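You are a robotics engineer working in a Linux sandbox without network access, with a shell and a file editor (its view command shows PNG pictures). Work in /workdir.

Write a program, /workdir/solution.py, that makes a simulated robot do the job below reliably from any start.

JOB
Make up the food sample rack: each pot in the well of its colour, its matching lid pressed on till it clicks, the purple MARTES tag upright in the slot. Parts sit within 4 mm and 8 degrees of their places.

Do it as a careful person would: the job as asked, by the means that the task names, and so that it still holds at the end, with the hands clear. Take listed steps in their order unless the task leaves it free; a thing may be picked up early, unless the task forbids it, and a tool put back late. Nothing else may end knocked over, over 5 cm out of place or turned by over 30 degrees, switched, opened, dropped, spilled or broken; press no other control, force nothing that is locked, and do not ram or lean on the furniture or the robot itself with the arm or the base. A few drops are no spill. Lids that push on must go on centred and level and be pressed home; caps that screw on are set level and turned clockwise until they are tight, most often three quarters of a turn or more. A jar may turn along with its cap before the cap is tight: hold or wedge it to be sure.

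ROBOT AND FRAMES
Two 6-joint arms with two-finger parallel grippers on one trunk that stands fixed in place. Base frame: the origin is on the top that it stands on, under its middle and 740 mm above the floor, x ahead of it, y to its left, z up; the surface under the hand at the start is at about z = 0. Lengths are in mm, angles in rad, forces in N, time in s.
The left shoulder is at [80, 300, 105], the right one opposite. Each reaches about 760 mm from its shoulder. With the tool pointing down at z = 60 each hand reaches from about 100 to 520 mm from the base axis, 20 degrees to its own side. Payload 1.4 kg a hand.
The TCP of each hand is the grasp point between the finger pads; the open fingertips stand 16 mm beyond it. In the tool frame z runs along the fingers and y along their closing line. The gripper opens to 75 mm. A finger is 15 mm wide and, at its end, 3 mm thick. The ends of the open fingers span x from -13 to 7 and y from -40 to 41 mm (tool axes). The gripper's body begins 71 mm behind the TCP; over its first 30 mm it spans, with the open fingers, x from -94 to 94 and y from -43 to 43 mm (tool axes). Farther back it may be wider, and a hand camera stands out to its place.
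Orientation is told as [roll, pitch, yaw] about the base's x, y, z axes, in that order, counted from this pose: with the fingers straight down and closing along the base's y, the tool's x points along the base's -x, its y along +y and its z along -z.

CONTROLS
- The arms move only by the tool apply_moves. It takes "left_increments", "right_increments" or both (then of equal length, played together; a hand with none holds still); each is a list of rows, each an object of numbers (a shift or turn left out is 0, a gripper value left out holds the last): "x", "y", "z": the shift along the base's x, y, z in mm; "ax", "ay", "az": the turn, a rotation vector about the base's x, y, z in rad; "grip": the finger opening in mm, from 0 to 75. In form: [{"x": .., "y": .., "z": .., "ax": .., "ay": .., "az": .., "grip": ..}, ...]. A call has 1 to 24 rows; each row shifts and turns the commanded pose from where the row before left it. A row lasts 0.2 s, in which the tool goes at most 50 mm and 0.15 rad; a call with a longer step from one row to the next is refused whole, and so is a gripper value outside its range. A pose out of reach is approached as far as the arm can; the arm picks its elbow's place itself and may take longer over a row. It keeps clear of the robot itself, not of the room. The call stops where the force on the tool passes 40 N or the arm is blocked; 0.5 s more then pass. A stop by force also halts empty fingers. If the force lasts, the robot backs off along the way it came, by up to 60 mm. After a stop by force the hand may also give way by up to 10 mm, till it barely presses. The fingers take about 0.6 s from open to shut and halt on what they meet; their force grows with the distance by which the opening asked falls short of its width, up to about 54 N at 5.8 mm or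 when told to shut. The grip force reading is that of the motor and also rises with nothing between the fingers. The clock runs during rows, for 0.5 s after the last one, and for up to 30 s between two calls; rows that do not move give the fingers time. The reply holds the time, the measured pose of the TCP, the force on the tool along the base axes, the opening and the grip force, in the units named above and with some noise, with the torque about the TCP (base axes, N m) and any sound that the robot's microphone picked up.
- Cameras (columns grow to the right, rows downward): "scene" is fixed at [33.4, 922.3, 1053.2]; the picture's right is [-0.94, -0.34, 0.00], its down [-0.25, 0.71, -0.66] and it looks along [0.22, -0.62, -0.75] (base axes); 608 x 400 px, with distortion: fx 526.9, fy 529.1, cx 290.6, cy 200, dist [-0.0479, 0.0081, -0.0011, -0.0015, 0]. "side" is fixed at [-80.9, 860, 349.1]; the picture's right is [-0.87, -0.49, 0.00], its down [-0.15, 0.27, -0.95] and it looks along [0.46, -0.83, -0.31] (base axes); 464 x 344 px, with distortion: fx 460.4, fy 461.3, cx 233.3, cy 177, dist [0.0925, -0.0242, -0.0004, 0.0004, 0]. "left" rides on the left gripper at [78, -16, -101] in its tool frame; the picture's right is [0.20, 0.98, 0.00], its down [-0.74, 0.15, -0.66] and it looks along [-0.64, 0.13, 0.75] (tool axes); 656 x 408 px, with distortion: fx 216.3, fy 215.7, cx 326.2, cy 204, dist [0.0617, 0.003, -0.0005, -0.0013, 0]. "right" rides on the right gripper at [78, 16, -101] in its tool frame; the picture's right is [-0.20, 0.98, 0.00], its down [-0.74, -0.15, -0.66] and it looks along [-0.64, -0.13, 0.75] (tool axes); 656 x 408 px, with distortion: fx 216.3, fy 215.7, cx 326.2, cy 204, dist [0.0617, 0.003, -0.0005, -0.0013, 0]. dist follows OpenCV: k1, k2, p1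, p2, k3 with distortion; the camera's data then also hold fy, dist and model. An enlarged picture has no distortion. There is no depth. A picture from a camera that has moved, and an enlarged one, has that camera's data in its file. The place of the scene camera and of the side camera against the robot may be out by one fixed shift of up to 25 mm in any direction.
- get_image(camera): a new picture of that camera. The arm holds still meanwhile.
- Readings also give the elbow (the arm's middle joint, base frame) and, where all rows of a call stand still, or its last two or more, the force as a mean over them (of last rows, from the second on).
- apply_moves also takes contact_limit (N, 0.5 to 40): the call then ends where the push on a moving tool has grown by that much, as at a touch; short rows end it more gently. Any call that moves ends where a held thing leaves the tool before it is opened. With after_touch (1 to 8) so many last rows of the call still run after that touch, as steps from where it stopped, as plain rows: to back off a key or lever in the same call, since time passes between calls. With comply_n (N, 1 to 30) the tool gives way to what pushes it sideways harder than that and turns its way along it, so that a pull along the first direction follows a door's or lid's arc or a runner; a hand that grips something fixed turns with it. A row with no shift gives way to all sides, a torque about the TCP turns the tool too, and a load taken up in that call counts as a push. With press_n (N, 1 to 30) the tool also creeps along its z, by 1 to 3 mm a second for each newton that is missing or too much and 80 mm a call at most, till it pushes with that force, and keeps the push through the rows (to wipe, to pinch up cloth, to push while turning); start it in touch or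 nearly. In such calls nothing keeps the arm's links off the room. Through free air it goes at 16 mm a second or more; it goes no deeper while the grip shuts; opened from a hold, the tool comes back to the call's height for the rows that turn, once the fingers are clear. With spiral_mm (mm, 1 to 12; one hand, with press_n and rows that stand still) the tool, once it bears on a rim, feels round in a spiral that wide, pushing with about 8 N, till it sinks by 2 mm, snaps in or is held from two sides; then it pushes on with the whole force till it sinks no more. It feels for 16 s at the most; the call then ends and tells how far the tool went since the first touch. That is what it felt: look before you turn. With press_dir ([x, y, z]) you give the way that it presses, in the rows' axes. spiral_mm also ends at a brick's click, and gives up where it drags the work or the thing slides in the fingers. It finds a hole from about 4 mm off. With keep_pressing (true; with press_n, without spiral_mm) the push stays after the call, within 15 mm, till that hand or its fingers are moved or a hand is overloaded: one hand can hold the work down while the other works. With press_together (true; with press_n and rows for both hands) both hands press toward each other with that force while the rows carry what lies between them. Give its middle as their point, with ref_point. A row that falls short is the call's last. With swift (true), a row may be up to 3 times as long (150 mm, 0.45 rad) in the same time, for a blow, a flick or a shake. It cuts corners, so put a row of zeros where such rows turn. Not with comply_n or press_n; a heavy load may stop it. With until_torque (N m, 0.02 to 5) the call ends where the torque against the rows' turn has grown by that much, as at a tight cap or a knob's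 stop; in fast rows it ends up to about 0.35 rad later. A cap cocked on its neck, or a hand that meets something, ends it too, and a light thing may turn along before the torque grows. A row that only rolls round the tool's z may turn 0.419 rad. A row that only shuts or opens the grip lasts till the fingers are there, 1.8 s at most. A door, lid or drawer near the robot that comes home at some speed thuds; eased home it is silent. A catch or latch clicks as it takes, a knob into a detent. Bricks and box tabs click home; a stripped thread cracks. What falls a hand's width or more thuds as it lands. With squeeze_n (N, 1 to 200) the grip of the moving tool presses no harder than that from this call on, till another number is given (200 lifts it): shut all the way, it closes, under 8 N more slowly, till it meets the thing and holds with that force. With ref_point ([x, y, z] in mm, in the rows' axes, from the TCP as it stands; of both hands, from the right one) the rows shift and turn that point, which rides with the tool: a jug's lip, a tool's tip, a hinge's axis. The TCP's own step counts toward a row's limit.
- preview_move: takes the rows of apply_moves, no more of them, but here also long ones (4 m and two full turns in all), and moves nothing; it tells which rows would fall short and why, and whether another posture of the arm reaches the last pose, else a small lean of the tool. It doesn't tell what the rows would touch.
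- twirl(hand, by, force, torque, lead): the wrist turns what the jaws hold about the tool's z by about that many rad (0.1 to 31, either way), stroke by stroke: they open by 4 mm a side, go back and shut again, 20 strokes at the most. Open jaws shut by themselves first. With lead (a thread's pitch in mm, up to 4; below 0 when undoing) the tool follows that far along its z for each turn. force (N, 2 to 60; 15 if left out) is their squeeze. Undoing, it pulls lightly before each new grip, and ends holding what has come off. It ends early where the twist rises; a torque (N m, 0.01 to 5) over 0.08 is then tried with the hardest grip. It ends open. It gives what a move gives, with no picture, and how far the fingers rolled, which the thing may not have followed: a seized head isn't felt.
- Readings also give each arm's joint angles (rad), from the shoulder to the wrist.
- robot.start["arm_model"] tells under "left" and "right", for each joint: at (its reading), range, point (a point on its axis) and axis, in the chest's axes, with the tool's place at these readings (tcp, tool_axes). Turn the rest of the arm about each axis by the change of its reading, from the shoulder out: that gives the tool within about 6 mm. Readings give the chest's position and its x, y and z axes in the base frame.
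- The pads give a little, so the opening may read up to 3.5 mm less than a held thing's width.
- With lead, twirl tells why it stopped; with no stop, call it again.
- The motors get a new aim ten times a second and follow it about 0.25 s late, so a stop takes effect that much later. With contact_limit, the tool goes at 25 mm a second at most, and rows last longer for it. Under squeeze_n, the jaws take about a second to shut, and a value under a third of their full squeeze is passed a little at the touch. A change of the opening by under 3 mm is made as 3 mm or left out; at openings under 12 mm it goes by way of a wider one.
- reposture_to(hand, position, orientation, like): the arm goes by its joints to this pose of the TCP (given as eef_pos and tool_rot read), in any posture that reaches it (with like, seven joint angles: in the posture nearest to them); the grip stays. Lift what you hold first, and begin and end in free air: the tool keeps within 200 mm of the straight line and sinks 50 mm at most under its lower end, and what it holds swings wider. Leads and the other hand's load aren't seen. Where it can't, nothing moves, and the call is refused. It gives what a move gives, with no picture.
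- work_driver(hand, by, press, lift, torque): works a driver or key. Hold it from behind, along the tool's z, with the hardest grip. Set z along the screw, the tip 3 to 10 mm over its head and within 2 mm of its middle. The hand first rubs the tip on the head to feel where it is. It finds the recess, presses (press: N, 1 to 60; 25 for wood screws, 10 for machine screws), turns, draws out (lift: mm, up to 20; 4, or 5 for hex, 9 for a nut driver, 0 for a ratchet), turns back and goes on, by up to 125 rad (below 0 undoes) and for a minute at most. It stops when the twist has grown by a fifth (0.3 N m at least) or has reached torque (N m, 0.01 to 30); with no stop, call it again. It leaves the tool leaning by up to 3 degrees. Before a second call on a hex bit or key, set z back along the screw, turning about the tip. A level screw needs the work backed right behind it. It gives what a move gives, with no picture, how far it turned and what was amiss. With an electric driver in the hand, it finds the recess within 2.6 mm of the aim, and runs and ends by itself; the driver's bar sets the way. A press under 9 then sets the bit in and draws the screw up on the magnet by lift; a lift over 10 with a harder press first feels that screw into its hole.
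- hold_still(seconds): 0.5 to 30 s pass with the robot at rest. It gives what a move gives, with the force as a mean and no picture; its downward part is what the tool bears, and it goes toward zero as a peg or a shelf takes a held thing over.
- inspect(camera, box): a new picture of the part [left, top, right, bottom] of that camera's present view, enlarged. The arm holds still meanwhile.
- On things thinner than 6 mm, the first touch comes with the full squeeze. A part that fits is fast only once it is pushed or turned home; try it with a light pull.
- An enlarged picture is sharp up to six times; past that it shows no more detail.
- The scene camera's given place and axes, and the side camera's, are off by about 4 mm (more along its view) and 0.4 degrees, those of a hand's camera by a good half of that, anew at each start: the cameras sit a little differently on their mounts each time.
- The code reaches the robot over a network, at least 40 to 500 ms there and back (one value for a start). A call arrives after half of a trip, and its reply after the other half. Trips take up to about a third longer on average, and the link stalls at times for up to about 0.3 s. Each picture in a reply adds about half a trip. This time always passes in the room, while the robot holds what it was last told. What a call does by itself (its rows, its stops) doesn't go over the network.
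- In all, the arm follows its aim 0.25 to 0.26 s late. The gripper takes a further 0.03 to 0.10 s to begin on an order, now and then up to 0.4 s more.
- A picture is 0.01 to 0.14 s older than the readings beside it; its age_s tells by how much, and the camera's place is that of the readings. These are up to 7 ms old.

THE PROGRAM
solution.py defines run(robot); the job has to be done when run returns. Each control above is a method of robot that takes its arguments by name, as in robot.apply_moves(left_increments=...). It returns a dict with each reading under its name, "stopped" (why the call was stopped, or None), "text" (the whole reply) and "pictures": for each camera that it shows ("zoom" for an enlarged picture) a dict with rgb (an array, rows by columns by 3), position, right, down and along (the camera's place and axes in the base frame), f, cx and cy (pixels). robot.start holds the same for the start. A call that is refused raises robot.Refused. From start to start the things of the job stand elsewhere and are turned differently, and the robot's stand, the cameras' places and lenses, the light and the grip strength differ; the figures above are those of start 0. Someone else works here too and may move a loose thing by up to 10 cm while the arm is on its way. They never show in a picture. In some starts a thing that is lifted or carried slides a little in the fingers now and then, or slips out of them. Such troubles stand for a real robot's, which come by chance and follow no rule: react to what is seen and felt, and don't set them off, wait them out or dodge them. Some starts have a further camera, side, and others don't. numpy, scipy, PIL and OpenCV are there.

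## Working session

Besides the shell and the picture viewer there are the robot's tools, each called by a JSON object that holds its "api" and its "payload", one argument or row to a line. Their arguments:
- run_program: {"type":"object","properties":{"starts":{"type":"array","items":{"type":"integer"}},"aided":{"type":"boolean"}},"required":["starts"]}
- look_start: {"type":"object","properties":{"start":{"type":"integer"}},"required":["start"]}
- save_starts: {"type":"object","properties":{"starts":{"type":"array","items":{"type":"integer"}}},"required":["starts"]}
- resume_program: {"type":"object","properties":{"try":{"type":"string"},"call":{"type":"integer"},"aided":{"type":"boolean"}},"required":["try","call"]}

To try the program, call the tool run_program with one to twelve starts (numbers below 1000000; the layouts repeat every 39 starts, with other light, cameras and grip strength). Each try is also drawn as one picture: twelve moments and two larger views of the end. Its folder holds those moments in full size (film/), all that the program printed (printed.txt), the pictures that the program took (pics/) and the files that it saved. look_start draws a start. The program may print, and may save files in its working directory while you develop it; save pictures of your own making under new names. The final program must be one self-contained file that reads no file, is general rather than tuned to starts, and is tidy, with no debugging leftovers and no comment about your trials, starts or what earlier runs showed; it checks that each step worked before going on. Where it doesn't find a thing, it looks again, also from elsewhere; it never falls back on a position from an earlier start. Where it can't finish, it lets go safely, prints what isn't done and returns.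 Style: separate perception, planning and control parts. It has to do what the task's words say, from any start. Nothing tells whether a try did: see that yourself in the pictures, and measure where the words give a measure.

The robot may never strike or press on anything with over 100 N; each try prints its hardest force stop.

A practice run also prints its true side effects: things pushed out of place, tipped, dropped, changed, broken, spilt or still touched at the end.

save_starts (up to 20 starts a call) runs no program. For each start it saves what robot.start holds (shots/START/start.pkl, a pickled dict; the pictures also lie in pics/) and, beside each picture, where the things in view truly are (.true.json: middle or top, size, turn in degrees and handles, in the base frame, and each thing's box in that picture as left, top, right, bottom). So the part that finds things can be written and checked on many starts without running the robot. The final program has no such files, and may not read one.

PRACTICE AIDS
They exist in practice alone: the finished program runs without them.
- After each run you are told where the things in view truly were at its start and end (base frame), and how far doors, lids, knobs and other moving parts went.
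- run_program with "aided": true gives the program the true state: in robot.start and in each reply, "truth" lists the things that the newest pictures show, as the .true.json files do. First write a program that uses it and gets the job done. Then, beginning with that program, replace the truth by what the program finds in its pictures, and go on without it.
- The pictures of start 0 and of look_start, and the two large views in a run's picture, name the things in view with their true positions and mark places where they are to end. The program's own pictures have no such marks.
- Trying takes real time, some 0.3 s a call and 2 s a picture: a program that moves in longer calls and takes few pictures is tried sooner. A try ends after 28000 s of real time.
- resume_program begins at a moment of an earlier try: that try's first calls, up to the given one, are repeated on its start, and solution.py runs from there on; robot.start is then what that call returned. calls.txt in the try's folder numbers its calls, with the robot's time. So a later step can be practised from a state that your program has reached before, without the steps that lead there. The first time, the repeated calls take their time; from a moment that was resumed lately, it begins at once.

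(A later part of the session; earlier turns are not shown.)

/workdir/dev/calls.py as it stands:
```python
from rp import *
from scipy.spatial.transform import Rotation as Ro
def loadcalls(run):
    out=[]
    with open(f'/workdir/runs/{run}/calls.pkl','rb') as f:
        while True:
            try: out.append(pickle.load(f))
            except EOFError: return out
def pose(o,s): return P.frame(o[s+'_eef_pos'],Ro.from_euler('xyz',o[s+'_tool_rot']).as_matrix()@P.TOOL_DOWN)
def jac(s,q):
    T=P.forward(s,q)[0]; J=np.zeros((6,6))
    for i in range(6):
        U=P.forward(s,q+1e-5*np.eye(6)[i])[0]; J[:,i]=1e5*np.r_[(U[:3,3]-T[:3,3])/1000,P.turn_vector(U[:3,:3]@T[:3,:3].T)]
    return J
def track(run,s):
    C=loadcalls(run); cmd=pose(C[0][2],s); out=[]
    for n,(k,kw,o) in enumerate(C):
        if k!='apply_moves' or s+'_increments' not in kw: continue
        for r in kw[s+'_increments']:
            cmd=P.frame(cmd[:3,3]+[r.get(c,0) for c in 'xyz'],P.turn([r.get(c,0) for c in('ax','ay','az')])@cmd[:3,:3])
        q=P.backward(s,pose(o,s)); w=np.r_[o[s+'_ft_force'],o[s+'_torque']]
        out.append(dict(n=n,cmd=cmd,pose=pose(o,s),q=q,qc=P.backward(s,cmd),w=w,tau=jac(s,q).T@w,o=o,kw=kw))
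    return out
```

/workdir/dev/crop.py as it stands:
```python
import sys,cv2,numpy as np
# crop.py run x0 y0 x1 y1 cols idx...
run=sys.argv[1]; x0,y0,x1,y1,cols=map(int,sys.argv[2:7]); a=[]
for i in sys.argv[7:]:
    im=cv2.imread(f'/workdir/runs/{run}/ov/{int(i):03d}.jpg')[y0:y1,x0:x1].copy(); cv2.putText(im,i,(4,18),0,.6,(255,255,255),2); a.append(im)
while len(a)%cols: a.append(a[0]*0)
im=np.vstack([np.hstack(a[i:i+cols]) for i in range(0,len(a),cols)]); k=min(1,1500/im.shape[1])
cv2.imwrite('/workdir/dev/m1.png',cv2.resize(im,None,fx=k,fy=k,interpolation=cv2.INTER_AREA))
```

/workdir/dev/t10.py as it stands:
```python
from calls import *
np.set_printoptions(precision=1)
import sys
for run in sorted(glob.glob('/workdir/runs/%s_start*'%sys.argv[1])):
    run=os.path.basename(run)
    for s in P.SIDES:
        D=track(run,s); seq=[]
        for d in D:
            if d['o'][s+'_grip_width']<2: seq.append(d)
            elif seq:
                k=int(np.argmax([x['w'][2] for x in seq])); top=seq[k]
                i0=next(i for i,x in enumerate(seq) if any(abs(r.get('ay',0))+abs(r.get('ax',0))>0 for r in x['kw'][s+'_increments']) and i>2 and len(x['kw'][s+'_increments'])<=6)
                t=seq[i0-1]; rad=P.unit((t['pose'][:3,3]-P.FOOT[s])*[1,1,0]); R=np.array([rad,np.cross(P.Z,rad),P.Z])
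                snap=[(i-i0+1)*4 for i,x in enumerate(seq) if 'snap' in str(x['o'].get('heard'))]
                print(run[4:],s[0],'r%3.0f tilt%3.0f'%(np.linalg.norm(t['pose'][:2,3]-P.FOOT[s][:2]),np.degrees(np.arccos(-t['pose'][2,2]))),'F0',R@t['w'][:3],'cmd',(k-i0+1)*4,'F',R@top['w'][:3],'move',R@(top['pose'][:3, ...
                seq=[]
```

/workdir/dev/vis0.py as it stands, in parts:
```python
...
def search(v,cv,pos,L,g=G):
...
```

```bash
cd /workdir/dev && sed -i 's/and i>2 and len(x\[.kw.\]\[s+._increments.\])<=6)/and i>2 and len(x["kw"][s+"_increments"])==4 and x["w"][2]>3)/; s/            elif seq:/            elif len(seq)>6:/' t10.py && python3 t10.py 017 | sort -k5 -n | tail -14; cd ..; grep -n -B3 -A7 -E "n[67] d\[ +0\. +0\. +-[12][0-9]\.[0-9]?\].*w54" runs/017_start32/log.txt | grep -A12 -B12 -E "d\[ 0.  0. -4.\]" | cut -c1-150 | head -40
```

```text
start36 r r438 tilt 14 F0 [1.3 0.  2.6] cmd 24 F [-1.1  0.3 21.5] move [-1.5  0.7 -3.7] snap [-4]
start29 r r376 tilt 15 F0 [ 2.5 -0.   5.9] cmd 20 F [ 0.8  0.5 20.6] move [-2.3  2.1 -3.9] snap [20]
start29 r r411 tilt 15 F0 [2.4 0.3 4.1] cmd 20 F [ 2.4  0.5 19.3] move [-1.9  1.7 -3.5] snap [-4]
start32 r r466 tilt 15 F0 [ 4.7 -0.2  3.4] cmd 24 F [-1.5  0.7 20.3] move [-1.3 -1.3 -4.3] snap []
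start34 l r235 tilt 15 F0 [2.1 0.5 7.9] cmd 20 F [ 0.4 -0.7 20.4] move [-2.4 -0.9 -3.6] snap [16]
start34 l r306 tilt 15 F0 [ 0.7 -1.1  6.5] cmd 20 F [ 1.6 -1.3 20.2] move [-1.9  0.  -3.9] snap []
start25 l r441 tilt 16 F0 [3.4 0.7 4.8] cmd 20 F [-2.1 -0.3 18.8] move [-0.9  0.5 -4.7] snap [20]
start32 r r414 tilt 16 F0 [ 0.7 -0.4  3.8] cmd 24 F [-0.6  1.4 21.7] move [-1.7 -1.9 -5.4] snap [20]
start34 l r349 tilt 16 F0 [1.9 0.1 5.1] cmd 20 F [-1.4 -1.6 18.6] move [-2.1 -0.1 -5.4] snap [20]
start25 r r463 tilt 17 F0 [ 2.9 -0.1  5.2] cmd 24 F [-0.5  0.8 21.6] move [-2.5  0.4 -5.8] snap [20]
start26 r r446 tilt 18 F0 [ 1.9 -0.3  2.6] cmd 24 F [-0.4 -0.3 20.4] move [-2.8  1.2 -5.2] snap [20]
start37 r r459 tilt 18 F0 [ 8.3 -0.3  4.8] cmd 20 F [ 0.5  0.3 19.1] move [-2.6  0.7 -5.6] snap [20]
start29 r r457 tilt 22 F0 [ 4.4 -0.8  5.3] cmd 20 F [ 2.3  0.4 19.8] move [-3.4  1.6 -5.6] snap [-4]
start32 r r477 tilt 23 F0 [ 4.2 -0.3  5.2] cmd 20 F [ 1.1 -0.1 18.9] move [-2.5 -1.2 -5.5] snap [20]
185-  #150 t235 l n3 d[ 0.4  0.3 36. ]   -> [371.9 129.3 100.9] F[-0.5 -0.1 -0.1] w67.5 g0.0  
186-  #151 t236 l n2 d[0 0 0] [75.0]  -> [371.3 129.  101.4] F[-0.5  0.2 -0.5] w74.7 g0.1  
187- v51 l rwh:93 por:21! pbl:82 pre:83 pgr:95 pye:87 lor:88 lre:100 lgr:100 tpu:89 tpi:98 tte:96  play [ 2  2  6  6 -2 -2]
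188-rel goal [2.8 0.5 0.5] 0.4
189-===== the orange lid
190-  #153 preview []
--
224-  #182 t288 r n6 d[0.6 0.5 4.5]   -> [373.7  40.7  90.5] F[ 1.2  1.1 -0.1] w54.6 g32.8  
225- v58 r rwh:88 pbl:80 pre:90 pgr:73 pye:86 lbl:95 lgr:94 tpu:96 tte:90  HELD [ 1.6  0.2 19. ] [-0.1  0.2] play [-6  3 -3 -9 -1  0]
226-    TRUTH sample lid [378.0, 45.0, 71.0] yaw 74.0 tilt 0
227:  #184 t291 r n7 d[  0.    0.  -17.8]   -> [374.1  40.6  82.1] F[3.4 2.  3.1] w54.6 g32.5  
228-    TRUTH sample lid [378.0, 45.0, 63.0] yaw 74.0 tilt 0
229-  #185 t292 r n3 d[ 0.  0. -4.]   -> [374.1  40.7  75. ] F[ 0.7 -0.4  2.4] w54.6 g32.5  
230-  #186 t294 r n2 d[0 0 0] [67.6]  -> [373.6  40.3  72.3] F[0.2 1.3 0. ] w67.5 g0.1  {'heard': 'snap'}
231-  #187 t295 r n3 d[ 0.3 -0.3 36.1]   -> [375.2  40.7 109.3] F[-2.3 -1.5 -0.9] w67.5 g0.0  
232-  #188 t296 r n2 d[0 0 0] [75.0]  -> [374.3  40.6 105.5] F[1.2 0.5 0.7] w74.4 g0.0  
233- v59 r rwh:91 pbl:89 pre:88 pgr:74 pye:88 lor:100 lbl:97 lgr:95 tpu:96 tte:92  play [ 1 -3 -3 -4 -1  0]
234-rel goal [-0.1  1.2  0.4] 0.1
--
335-  #270 t426 r n6 d[-0.5  0.9  0.7]   -> [291.6 113.9  97.2] F[1.  2.  0.5] w54.3 g31.5  
336- v76 r rwh:96 por:95 pbl:64 pgr:78 pye:88 lbl:94 lgr:98 tpu:97 tpi:98 tte:100  HELD [ 4.1  0.2 24.9] [0.1 0.1] play [13  1  1  3 -6  2]
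337-    TRUTH sample lid [295.0, 121.0, 64.0] yaw 116.0 tilt 1
338:  #272 t429 r n7 d[  0.    0.  -18.2]   -> [291.9 114.2  81.8] F[2.  1.7 1.8] w54.3 g32.0  
339-  #273 t430 r n2 d[0 0 0] [67.3]  -> [291.7 114.2  81.7] F[-0.8  1.4  0.3] w67.2 g0.2  
340-  #274 t432 r n3 d[ 0.4 -0.4 36.1]   -> [291.8 113.6 118.1] F[-1.9 -2.5 -1.6] w67.2 g0.1  
```

```bash
cd /workdir && python3 dev/crop.py 017_start36 400 300 900 816 3 39 40 41; grep -h "HELD" runs/017*/log.txt | wc -l; python3 - <<'E'
import glob,re,pickle,collections,numpy as np
R=collections.defaultdict(list)
for f in glob.glob('/workdir/runs/017*/log.txt'):
    cur=None
    for l in open(f):
        if l.startswith('====='): w=l.split(); cur=w[3][0]+w[2][:2]
        if 'HELD' in l:
            m=re.search(cur+r':(\d+)',l); R[cur].append(int(m.group(1)) if m else -1)
for k in sorted(R): print(k,len(R[k]),np.percentile(R[k],[0,5,25,50,90]))
E
```

```text
327
lbl 25 [80. 82. 87. 88. 95.]
lgr 35 [71.  73.7 84.5 91.  98. ]
lor 26 [67.   83.25 91.   93.   97.  ]
lre 32 [82.   86.55 89.75 91.   97.8 ]
lye 29 [78. 80. 91. 93. 98.]
pbl 26 [73.   75.25 87.   88.5  91.  ]
pgr 34 [53.  67.  78.  84.5 90. ]
por 29 [72. 74. 79. 84. 87.]
pre 31 [75. 78. 84. 87. 88.]
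pye 32 [74. 78. 88. 91. 94.]
tpu 28 [ 75.    75.    90.75  95.5  100.  ]
```

View /workdir/dev/m1.png

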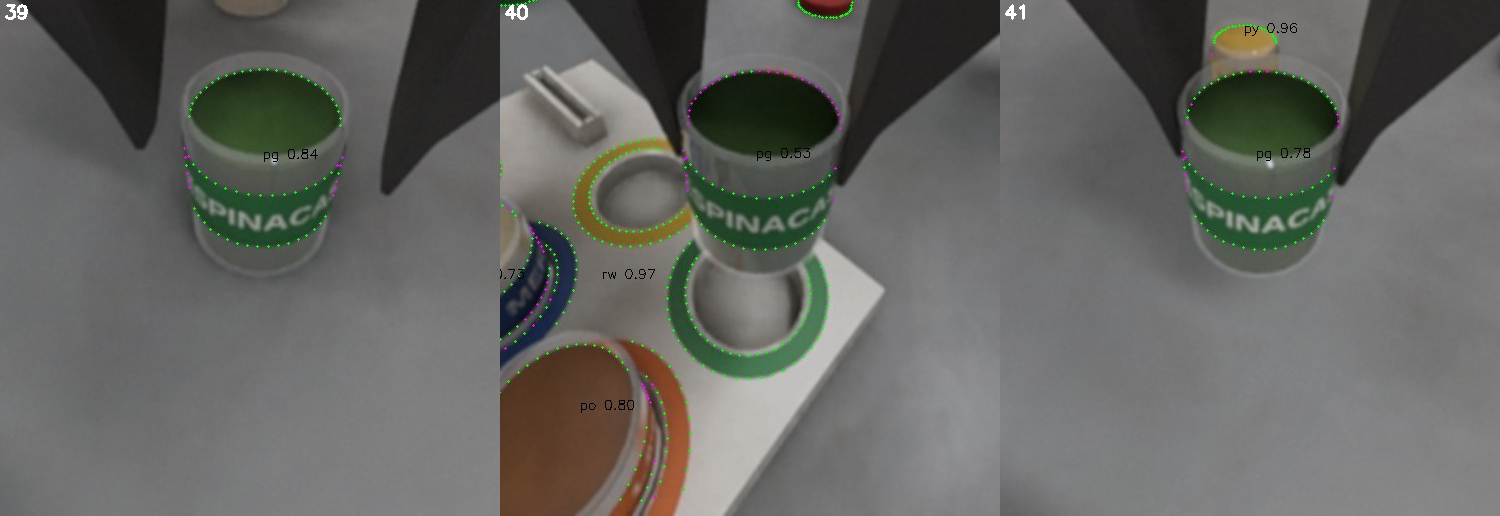

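```bash
cd /workdir; wc -l src/*.py; cat src/a_model.py
```

```text
  344 src/a_model.py
  476 src/b_percep.py
  228 src/c_plan.py
  290 src/d_control.py
  143 src/e_job.py
 1481 total
"""Makes up the food sample rack: pots into their wells, lids pressed on, the purple tag into the slot.

Models      the arms, the hands and the things of the job.
Perception  one filter for the places of the things and the errors of the arms, fed by colour edges
            in the pictures of the hand cameras.
Planning    which hand takes a thing, how it leans and turns, and the way that it goes.
Control     rows for the robot, and the skills made of them.

Lengths are in mm and angles in rad. A pose is a 4 x 4 matrix. "Read" poses are what the motors tell,
"true" poses are those in the map, whose z = 0 is the table.
"""
import contextlib
import copy
import itertools
from collections import Counter, namedtuple

import cv2
import numpy as np
from scipy.spatial import ConvexHull, Delaunay
from scipy.spatial.transform import Rotation

# ======================================================================================================
# Geometry
# ======================================================================================================

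X, Y, Z = np.eye(3)


def turn(vector):
    return cv2.Rodrigues(np.array(vector, float))[0]


def turn_vector(rotation):
    return Rotation.from_matrix(rotation).as_rotvec()


def frame(origin=(0, 0, 0), rotation=np.eye(3)):
    pose = np.eye(4)
    pose[:3, :3], pose[:3, 3] = rotation, origin
    return pose


def inverse(pose):
    return frame(-pose[:3, :3].T @ pose[:3, 3], pose[:3, :3].T)


def mapped(pose, points):
    return np.asarray(points) @ pose[:3, :3].T + pose[:3, 3]


def raised(pose, by):
    return frame(by * Z) @ pose


def is_near(pose, other, distance, angle):
    change = inverse(other) @ pose
    return np.linalg.norm(change[:3, 3]) < distance and np.linalg.norm(turn_vector(change[:3, :3])) < angle


def heading(vector):
    return np.arctan2(vector[1], vector[0])


def wrapped(angle):
    return (angle + np.pi) % (2 * np.pi) - np.pi


def lean(pose):
    """Angle between a thing's own up and the vertical."""
    return np.arccos(np.clip(pose[2, 2], -1, 1))


def circle(angles):
    return np.c_[np.cos(angles), np.sin(angles), np.zeros(len(angles))]


def unit(vectors):
    return vectors / np.maximum(np.linalg.norm(vectors, axis=-1, keepdims=True), 1e-9)


# A solid is convex, and given by FACES planes (normal, offset) that are negative inside.
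FACES = 14


def box(low, high):
    planes = np.r_[np.c_[np.eye(3), -np.array(high, float)], np.c_[-np.eye(3), low]]
    return np.resize(planes, (FACES, 4))


def cylinder(radius, bottom, top):
    sides = circle(np.linspace(0, 2 * np.pi, FACES - 2, endpoint=False))
    return np.r_[np.c_[sides, np.full(len(sides), -radius)], [[0, 0, 1, -top], [0, 0, -1, bottom]]]


def hull(points):
    return np.resize(np.unique(ConvexHull(points).equations.round(6), axis=0), (FACES, 4))


def gaps(solids, points):
    """Distance from each point to the nearest solid."""
    return (solids[..., :3] @ points.T + solids[..., 3:]).max(1).min(0, initial=np.inf)


def hidden(solids, points, eye, margin):
    """Which points have a solid, grown by the margin, between them and the eye."""
    at_point = solids[..., :3] @ points.T + solids[..., 3:] - margin
    at_eye = solids[..., :3] @ eye[:, None] + solids[..., 3:] - margin
    crossing = at_point / np.where(at_point == at_eye, 1e-9, at_point - at_eye)
    enters = np.where(at_point > at_eye, crossing, 0).max(1).clip(0)
    leaves = np.where(at_point < at_eye, crossing, 1).min(1).clip(max=1)
    return (enters < leaves).any(0)


# ======================================================================================================
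# Models: the robot
# ======================================================================================================

SIDES = {"left": 1, "right": -1}
FOOT = {side: np.array([60., 300. * sign, 0.]) for side, sign in SIDES.items()}
SHOULDER_OUT, SHOULDER_UP, UPPER_ARM, WRIST_LINK = 20., 105., 264., 74.
FOREARM = np.array([245., 0., 60.])
WRIST_TO_TCP = np.array([166.3, 0., -44.])
FLANGE_TO_TOOL = np.array([[0., 0., 1.], [0., 1., 0.], [-1., 0., 0.]])
TOOL_DOWN = np.diag([-1., 1., -1.])
JOINT_LOW = np.array([-2.583, -1.536, 0.035, -1.536, 0.035, -2.059])
JOINT_HIGH = np.array([3.019, 2.059, 3.054, 1.536, 3.107, 2.059])
ELBOW_BENT = 0.45
LINK_WEIGHTS = np.array([12.8, 9.8, 4.4, 8.8])
JOINT_STIFFNESS = np.array([90., 90., 90., 10., 10., 10.])  # N m per rad
WIDE_OPEN, FINGERTIP = 75., 16.


def forward(side, joints):
    """The tool's pose at these joint angles, and the places of shoulder, elbow and the two wrist joints."""
    sign = SIDES[side]
    rotation = turn(-sign * joints[0] * Z)
    chain = [FOOT[side] + rotation @ [SHOULDER_OUT, 0, SHOULDER_UP]]
    for angle, link in ((joints[1], UPPER_ARM * Z), (joints[2] - np.pi / 2, FOREARM), (joints[3], WRIST_LINK * X)):
        rotation = rotation @ turn(angle * Y)
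        chain.append(chain[-1] + rotation @ link)
    rotation = rotation @ turn(sign * (joints[4] - np.pi / 2) * Z) @ turn(-sign * joints[5] * X)
    return frame(chain[-1] + rotation @ WRIST_TO_TCP, rotation @ FLANGE_TO_TOOL), np.array(chain)


def backward(side, tool):
    """Joint angles for the tool's pose; where it is too far, those of the arm stretched toward it."""
    sign = SIDES[side]
    flange = tool[:3, :3] @ FLANGE_TO_TOOL.T
    wrist = tool[:3, 3] - flange @ WRIST_TO_TCP - FOOT[side]
    azimuth = heading(wrist)
    flange = turn(-azimuth * Z) @ flange
    pitch, swing = np.arctan2(-flange[2, 0], flange[0, 0]), np.arcsin(np.clip(flange[1, 0], -1, 1))
    rolled = turn(-swing * Z) @ turn(-pitch * Y) @ flange
    out = np.hypot(*wrist[:2]) - SHOULDER_OUT - WRIST_LINK * np.cos(pitch)
    up = wrist[2] - SHOULDER_UP + WRIST_LINK * np.sin(pitch)
    span = np.hypot(out, up)
    bend = np.arccos(np.clip((UPPER_ARM ** 2 + span ** 2 - FOREARM @ FOREARM) / (2 * UPPER_ARM * span), -1, 1))
    shoulder = np.arctan2(out, up) - bend
    slope = np.arctan2(UPPER_ARM * np.cos(shoulder) - up, out - UPPER_ARM * np.sin(shoulder))
    slope += np.arctan2(FOREARM[2], FOREARM[0])
    return np.array([-sign * azimuth, shoulder, slope - shoulder + np.pi / 2, pitch - slope,
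                     np.pi / 2 + sign * swing, -sign * np.arctan2(rolled[2, 1], rolled[1, 1])])


def gravity_torques(side, joints):
    """What the arm's own weight puts on shoulder, elbow and wrist, in N m."""
    tool, chain = forward(side, joints)
    masses = np.r_[(chain[:-1] + chain[1:]) / 2, [chain[-1] + 60 * tool[:3, 2]]]
    outward = turn(-SIDES[side] * joints[0] * Z) @ X
    return np.array([LINK_WEIGHTS[i:] @ (masses[i:] - chain[i]) @ outward for i in range(3)]) / 1000


def give(side, joints):
    """How far each joint has to be told past its angle for each newton that the fingertips push straight down."""
    def height(angles):
        return mapped(forward(side, angles)[0], FINGERTIP * Z)[2]
    levers = np.array([height(joints + nudge) - height(joints) for nudge in 1e-3 * np.eye(6)])
    return -levers / JOINT_STIFFNESS


# What sets an arm's true pose off its readings. PLAY is the part that changes from move to move.
BASE_SHIFT, BASE_TURN, OFFSET, SAG, CAMERA_SHIFT, CAMERA_TURN, PLAY = (
    slice(a, b) for a, b in itertools.pairwise((0, 3, 6, 12, 15, 18, 21, 27)))
ERROR_SPREAD = np.r_[12, 5, 5, np.radians([0.4, 1.2, 0.05]),
                     np.radians([0.7, 1.2, 1.5, 2.5, 2.5, 2.5]), np.radians([0.12, 0.2, 1.0]),
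                     2.5, 2.5, 2.5, np.radians([0.3, 0.3, 0.3]),
                     np.radians([0.12, 0.05, 0.06, 0.08, 0.08, 0.08])]


def base_error(side, errors):
    return frame(FOOT[side] + errors[BASE_SHIFT], turn(errors[BASE_TURN])) @ frame(-FOOT[side])


def joint_errors(errors, torques):
    return errors[OFFSET] + errors[PLAY] + np.r_[0, errors[SAG] * torques, 0, 0]


def true_pose(side, errors, read):
    joints = backward(side, read)
    joints = joints + joint_errors(errors, gravity_torques(side, joints))
    return base_error(side, errors) @ forward(side, joints)[0]


def read_pose(side, errors, true):
    joints = backward(side, inverse(base_error(side, errors)) @ true)
    torques = gravity_torques(side, joints - errors[OFFSET])
    return forward(side, joints - joint_errors(errors, torques))[0]


def hand_balls(side, opening):
    """Centres and radii of balls that stand for the hand and its camera, in the tool's frame."""
    balls = [(-44, 0, z, 30) for z in (-100, -130, -160)]
    balls += [(-110, 0, -166, 32), (76, -16 * SIDES[side], -106, 22), (40, -8 * SIDES[side], -115, 12)]
    for sign, (height, thickness) in itertools.product(
            (-1, 1), ((0, 3), (8, 4), (16, 5), (25, 7), (35, 10), (50, 17), (70, 26), (87, 28))):
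        for x in np.linspace(7, -5 - 0.93 * height, 2 + height // 15):
            balls.append((x, sign * (opening / 2 + thickness), FINGERTIP - height, 0))
    return np.array(balls, float)


def hand_solids(opening):
    """What the hand hides from its camera, in the tool's frame."""
    corners = np.array([(7, 0, 16), (-5, 0, 16), (7, 3, 16), (-5, 3, 16),
                        (7, 0, -70), (7, 24, -70), (-85, 0, -70), (-85, 24, -70)]) + opening / 2 * Y
    return np.array([hull(corners), hull(corners * [1, -1, 1]), box((-94, -66, -200), (10, 66, -62))])


# The camera's pole and the arms' feet.
FIXTURES = np.array([cylinder(58, 0, 70), cylinder(36, 0, 600)]
                    + [solid @ frame(-foot) for foot in FOOT.values()
                       for solid in (cylinder(42, 0, 140), box((-36, -100, 0), (36, 100, 20)))])


# ======================================================================================================
# Models: the things. Each has its origin in the middle of its underside.
# ======================================================================================================

# Hue and its tolerance in degrees, least saturation, least brightness.
PAINT = {"red": (359, 11, .45, 40), "orange": (22, 10, .5, 40), "yellow": (46, 12, .45, 40),
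         "green": (135, 25, .25, 30), "blue": (220, 18, .33, 40),
         "purple": (265, 20, .35, 30), "pink": (325, 16, .35, 40), "teal": (185, 14, .35, 30)}
FOOD = {"red": (10, 12, .35, 40), "orange": (24, 10, .35, 40), "yellow": (45, 12, .3, 40),
        "green": (112, 28, .25, 30), "blue": (42, 24, .08, 45)}
WELLS = {"orange": (-80, 40), "blue": (0, 40), "red": (80, 40), "green": (-80, -40), "yellow": (0, -40)}
SLOT = (80, -40)

RACK_HALF, RACK_TOP, WELL_FLOOR, RING_INNER, RING_OUTER = (125, 83), 26., 8., 28., 36.
POT_RADIUS, POT_HEIGHT, FOOD_RADIUS, FOOD_TOP = 24.5, 58., 22.4, 51.8
LABEL_RADIUS, LABEL_BOTTOM, LABEL_TOP = 24.7, 19.6, 44.7
LID_RADIUS, LID_HEIGHT, LID_HOME = 27.8, 13.6, 47.
TAG_HALF, TAG_HEIGHT = (2., 27.5), 52.
HOLDER_FLOOR, SLOT_DEPTH, SLOT_MOUTH = 6., 18., 4.

Thing = namedtuple("Thing", "kind colour")
RACK, TAG = Thing("rack", "white"), Thing("tag", "purple")
POTS = [Thing("pot", colour) for colour in WELLS]
LIDS = [Thing("lid", colour) for colour in WELLS]
THINGS = [RACK, *POTS, *LIDS, TAG, Thing("tag", "pink"), Thing("tag", "teal")]


def pot_of(lid):
    return Thing("pot", lid.colour)


SOLIDS = {
    "rack": np.array([box((-RACK_HALF[0], -RACK_HALF[1], 0), (*RACK_HALF, RACK_TOP)),
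                      box((-33, -7, 0), (33, 7, SLOT_DEPTH)) @ inverse(frame((*SLOT, RACK_TOP)))]),
    "pot": np.array([cylinder(POT_RADIUS, 0, POT_HEIGHT)]),
    "lid": np.array([cylinder(LID_RADIUS, 0, LID_HEIGHT)]),
    "tag": np.array([box((-TAG_HALF[0], -TAG_HALF[1], 0), (*TAG_HALF, TAG_HEIGHT))])}
HOLDER_PIECE = np.array([box((-20, -43, -HOLDER_FLOOR), (20, 43, 0)), box((-7, -33, 0), (7, 33, SLOT_DEPTH))])


def edge(points, along, outward, paint):
    """Rows of an outline: a point, the edge's direction, a direction away from the paint, the paint."""
    return np.hstack([np.broadcast_to(part, (len(points), np.shape(part)[-1]))
                      for part in (points, along, outward, paint)])


AROUND = circle(np.linspace(0, 2 * np.pi, 48, endpoint=False))
TANGENTS = np.cross(Z, AROUND)


def flanks(radius, heights, eye, paint):
    """The two lines where a cylinder turns away from the eye."""
    spread = np.arccos(min(radius / np.hypot(*eye[:2]), 1))
    normals = circle(heading(eye) + np.array([-spread, spread])) if spread > 0.5 else []
    return [edge(radius * normal + np.outer(heights, Z), Z, normal, paint) for normal in normals]


def facing(radius, height, eye):
    return (unit(eye - radius * AROUND - height * Z) * AROUND).sum(1)


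def rack_outline(colour, eye):
    return [edge(radius * AROUND + (*well, RACK_TOP), TANGENTS, sign * AROUND, PAINT[name])
            for name, well in WELLS.items() for radius, sign in ((RING_OUTER, 1), (RING_INNER, -1))]


def pot_outline(colour, eye):
    parts = flanks(LABEL_RADIUS, np.linspace(LABEL_BOTTOM + 3, LABEL_TOP - 3, 6), eye, PAINT[colour])
    for height, outward in ((LABEL_BOTTOM, -Z), (LABEL_TOP, Z)):
        label = edge(LABEL_RADIUS * AROUND + height * Z, TANGENTS, outward, PAINT[colour])
        parts.append(label[facing(LABEL_RADIUS, height, eye) > 0.15])
    food = edge(FOOD_RADIUS * AROUND + FOOD_TOP * Z, TANGENTS, AROUND, FOOD[colour])
    return parts + [food[(facing(FOOD_RADIUS, FOOD_TOP, eye) < 0) & (eye[2] > FOOD_TOP)]]


def lid_rim(colour, eye, height, normal):
    """The part of a rim that is on the lid's outline. Its face looks the paler, the flatter it is seen."""
    side, steepness = facing(LID_RADIUS, height, eye), unit(eye - height * Z) @ normal
    paint = np.multiply(PAINT[colour], [1, 1, np.clip(1.6 * steepness - 0.1, 0.25, 1) if steepness > 0 else 1, 1])
    rim = edge(LID_RADIUS * AROUND + height * Z, TANGENTS, unit(AROUND + normal), paint)
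    return rim[side < -0.03 if steepness > 0 else side > 0.05]


def lid_outline(colour, eye):
    sides = flanks(LID_RADIUS, np.linspace(3, LID_HEIGHT - 3, 3), eye, PAINT[colour])
    return sides + [lid_rim(colour, eye, LID_HEIGHT, Z)]


def skirt_outline(colour, eye):
    """A lid's lower rim, which doesn't show against the label of its pot."""
    return [lid_rim(colour, eye, 0, -Z)]


def tag_outline(colour, eye):
    half, middle, parts = np.array([*TAG_HALF, TAG_HEIGHT / 2]), TAG_HEIGHT / 2 * Z, []
    for along, first, second in ((Y, X, Z), (Z, X, Y)):
        steps = np.outer(np.linspace(-0.85, 0.85, 14), along * half)
        for a, b in itertools.product((first, -first), (second, -second)):
            corner = middle + (a + b) * half
            if ((eye - corner) @ a) * ((eye - corner) @ b) < 0:
                parts.append(edge(corner + steps, along, unit(a + b), PAINT[colour]))
    return parts


def slot_outline(colour, eye):
    """Where a standing tag goes out of sight in its slot."""
    mouth = np.outer(np.linspace(-0.85, 0.85, 14), TAG_HALF[1] * Y) + (np.sign(eye[0]) * SLOT_MOUTH, 0, SLOT_DEPTH)
    return [edge(mouth, Y, -Z, PAINT[colour])] if abs(eye[0]) > 0.6 * eye[2] else []


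OUTLINES = {"rack": rack_outline, "pot": pot_outline, "lid": lid_outline, "tag": tag_outline}
```

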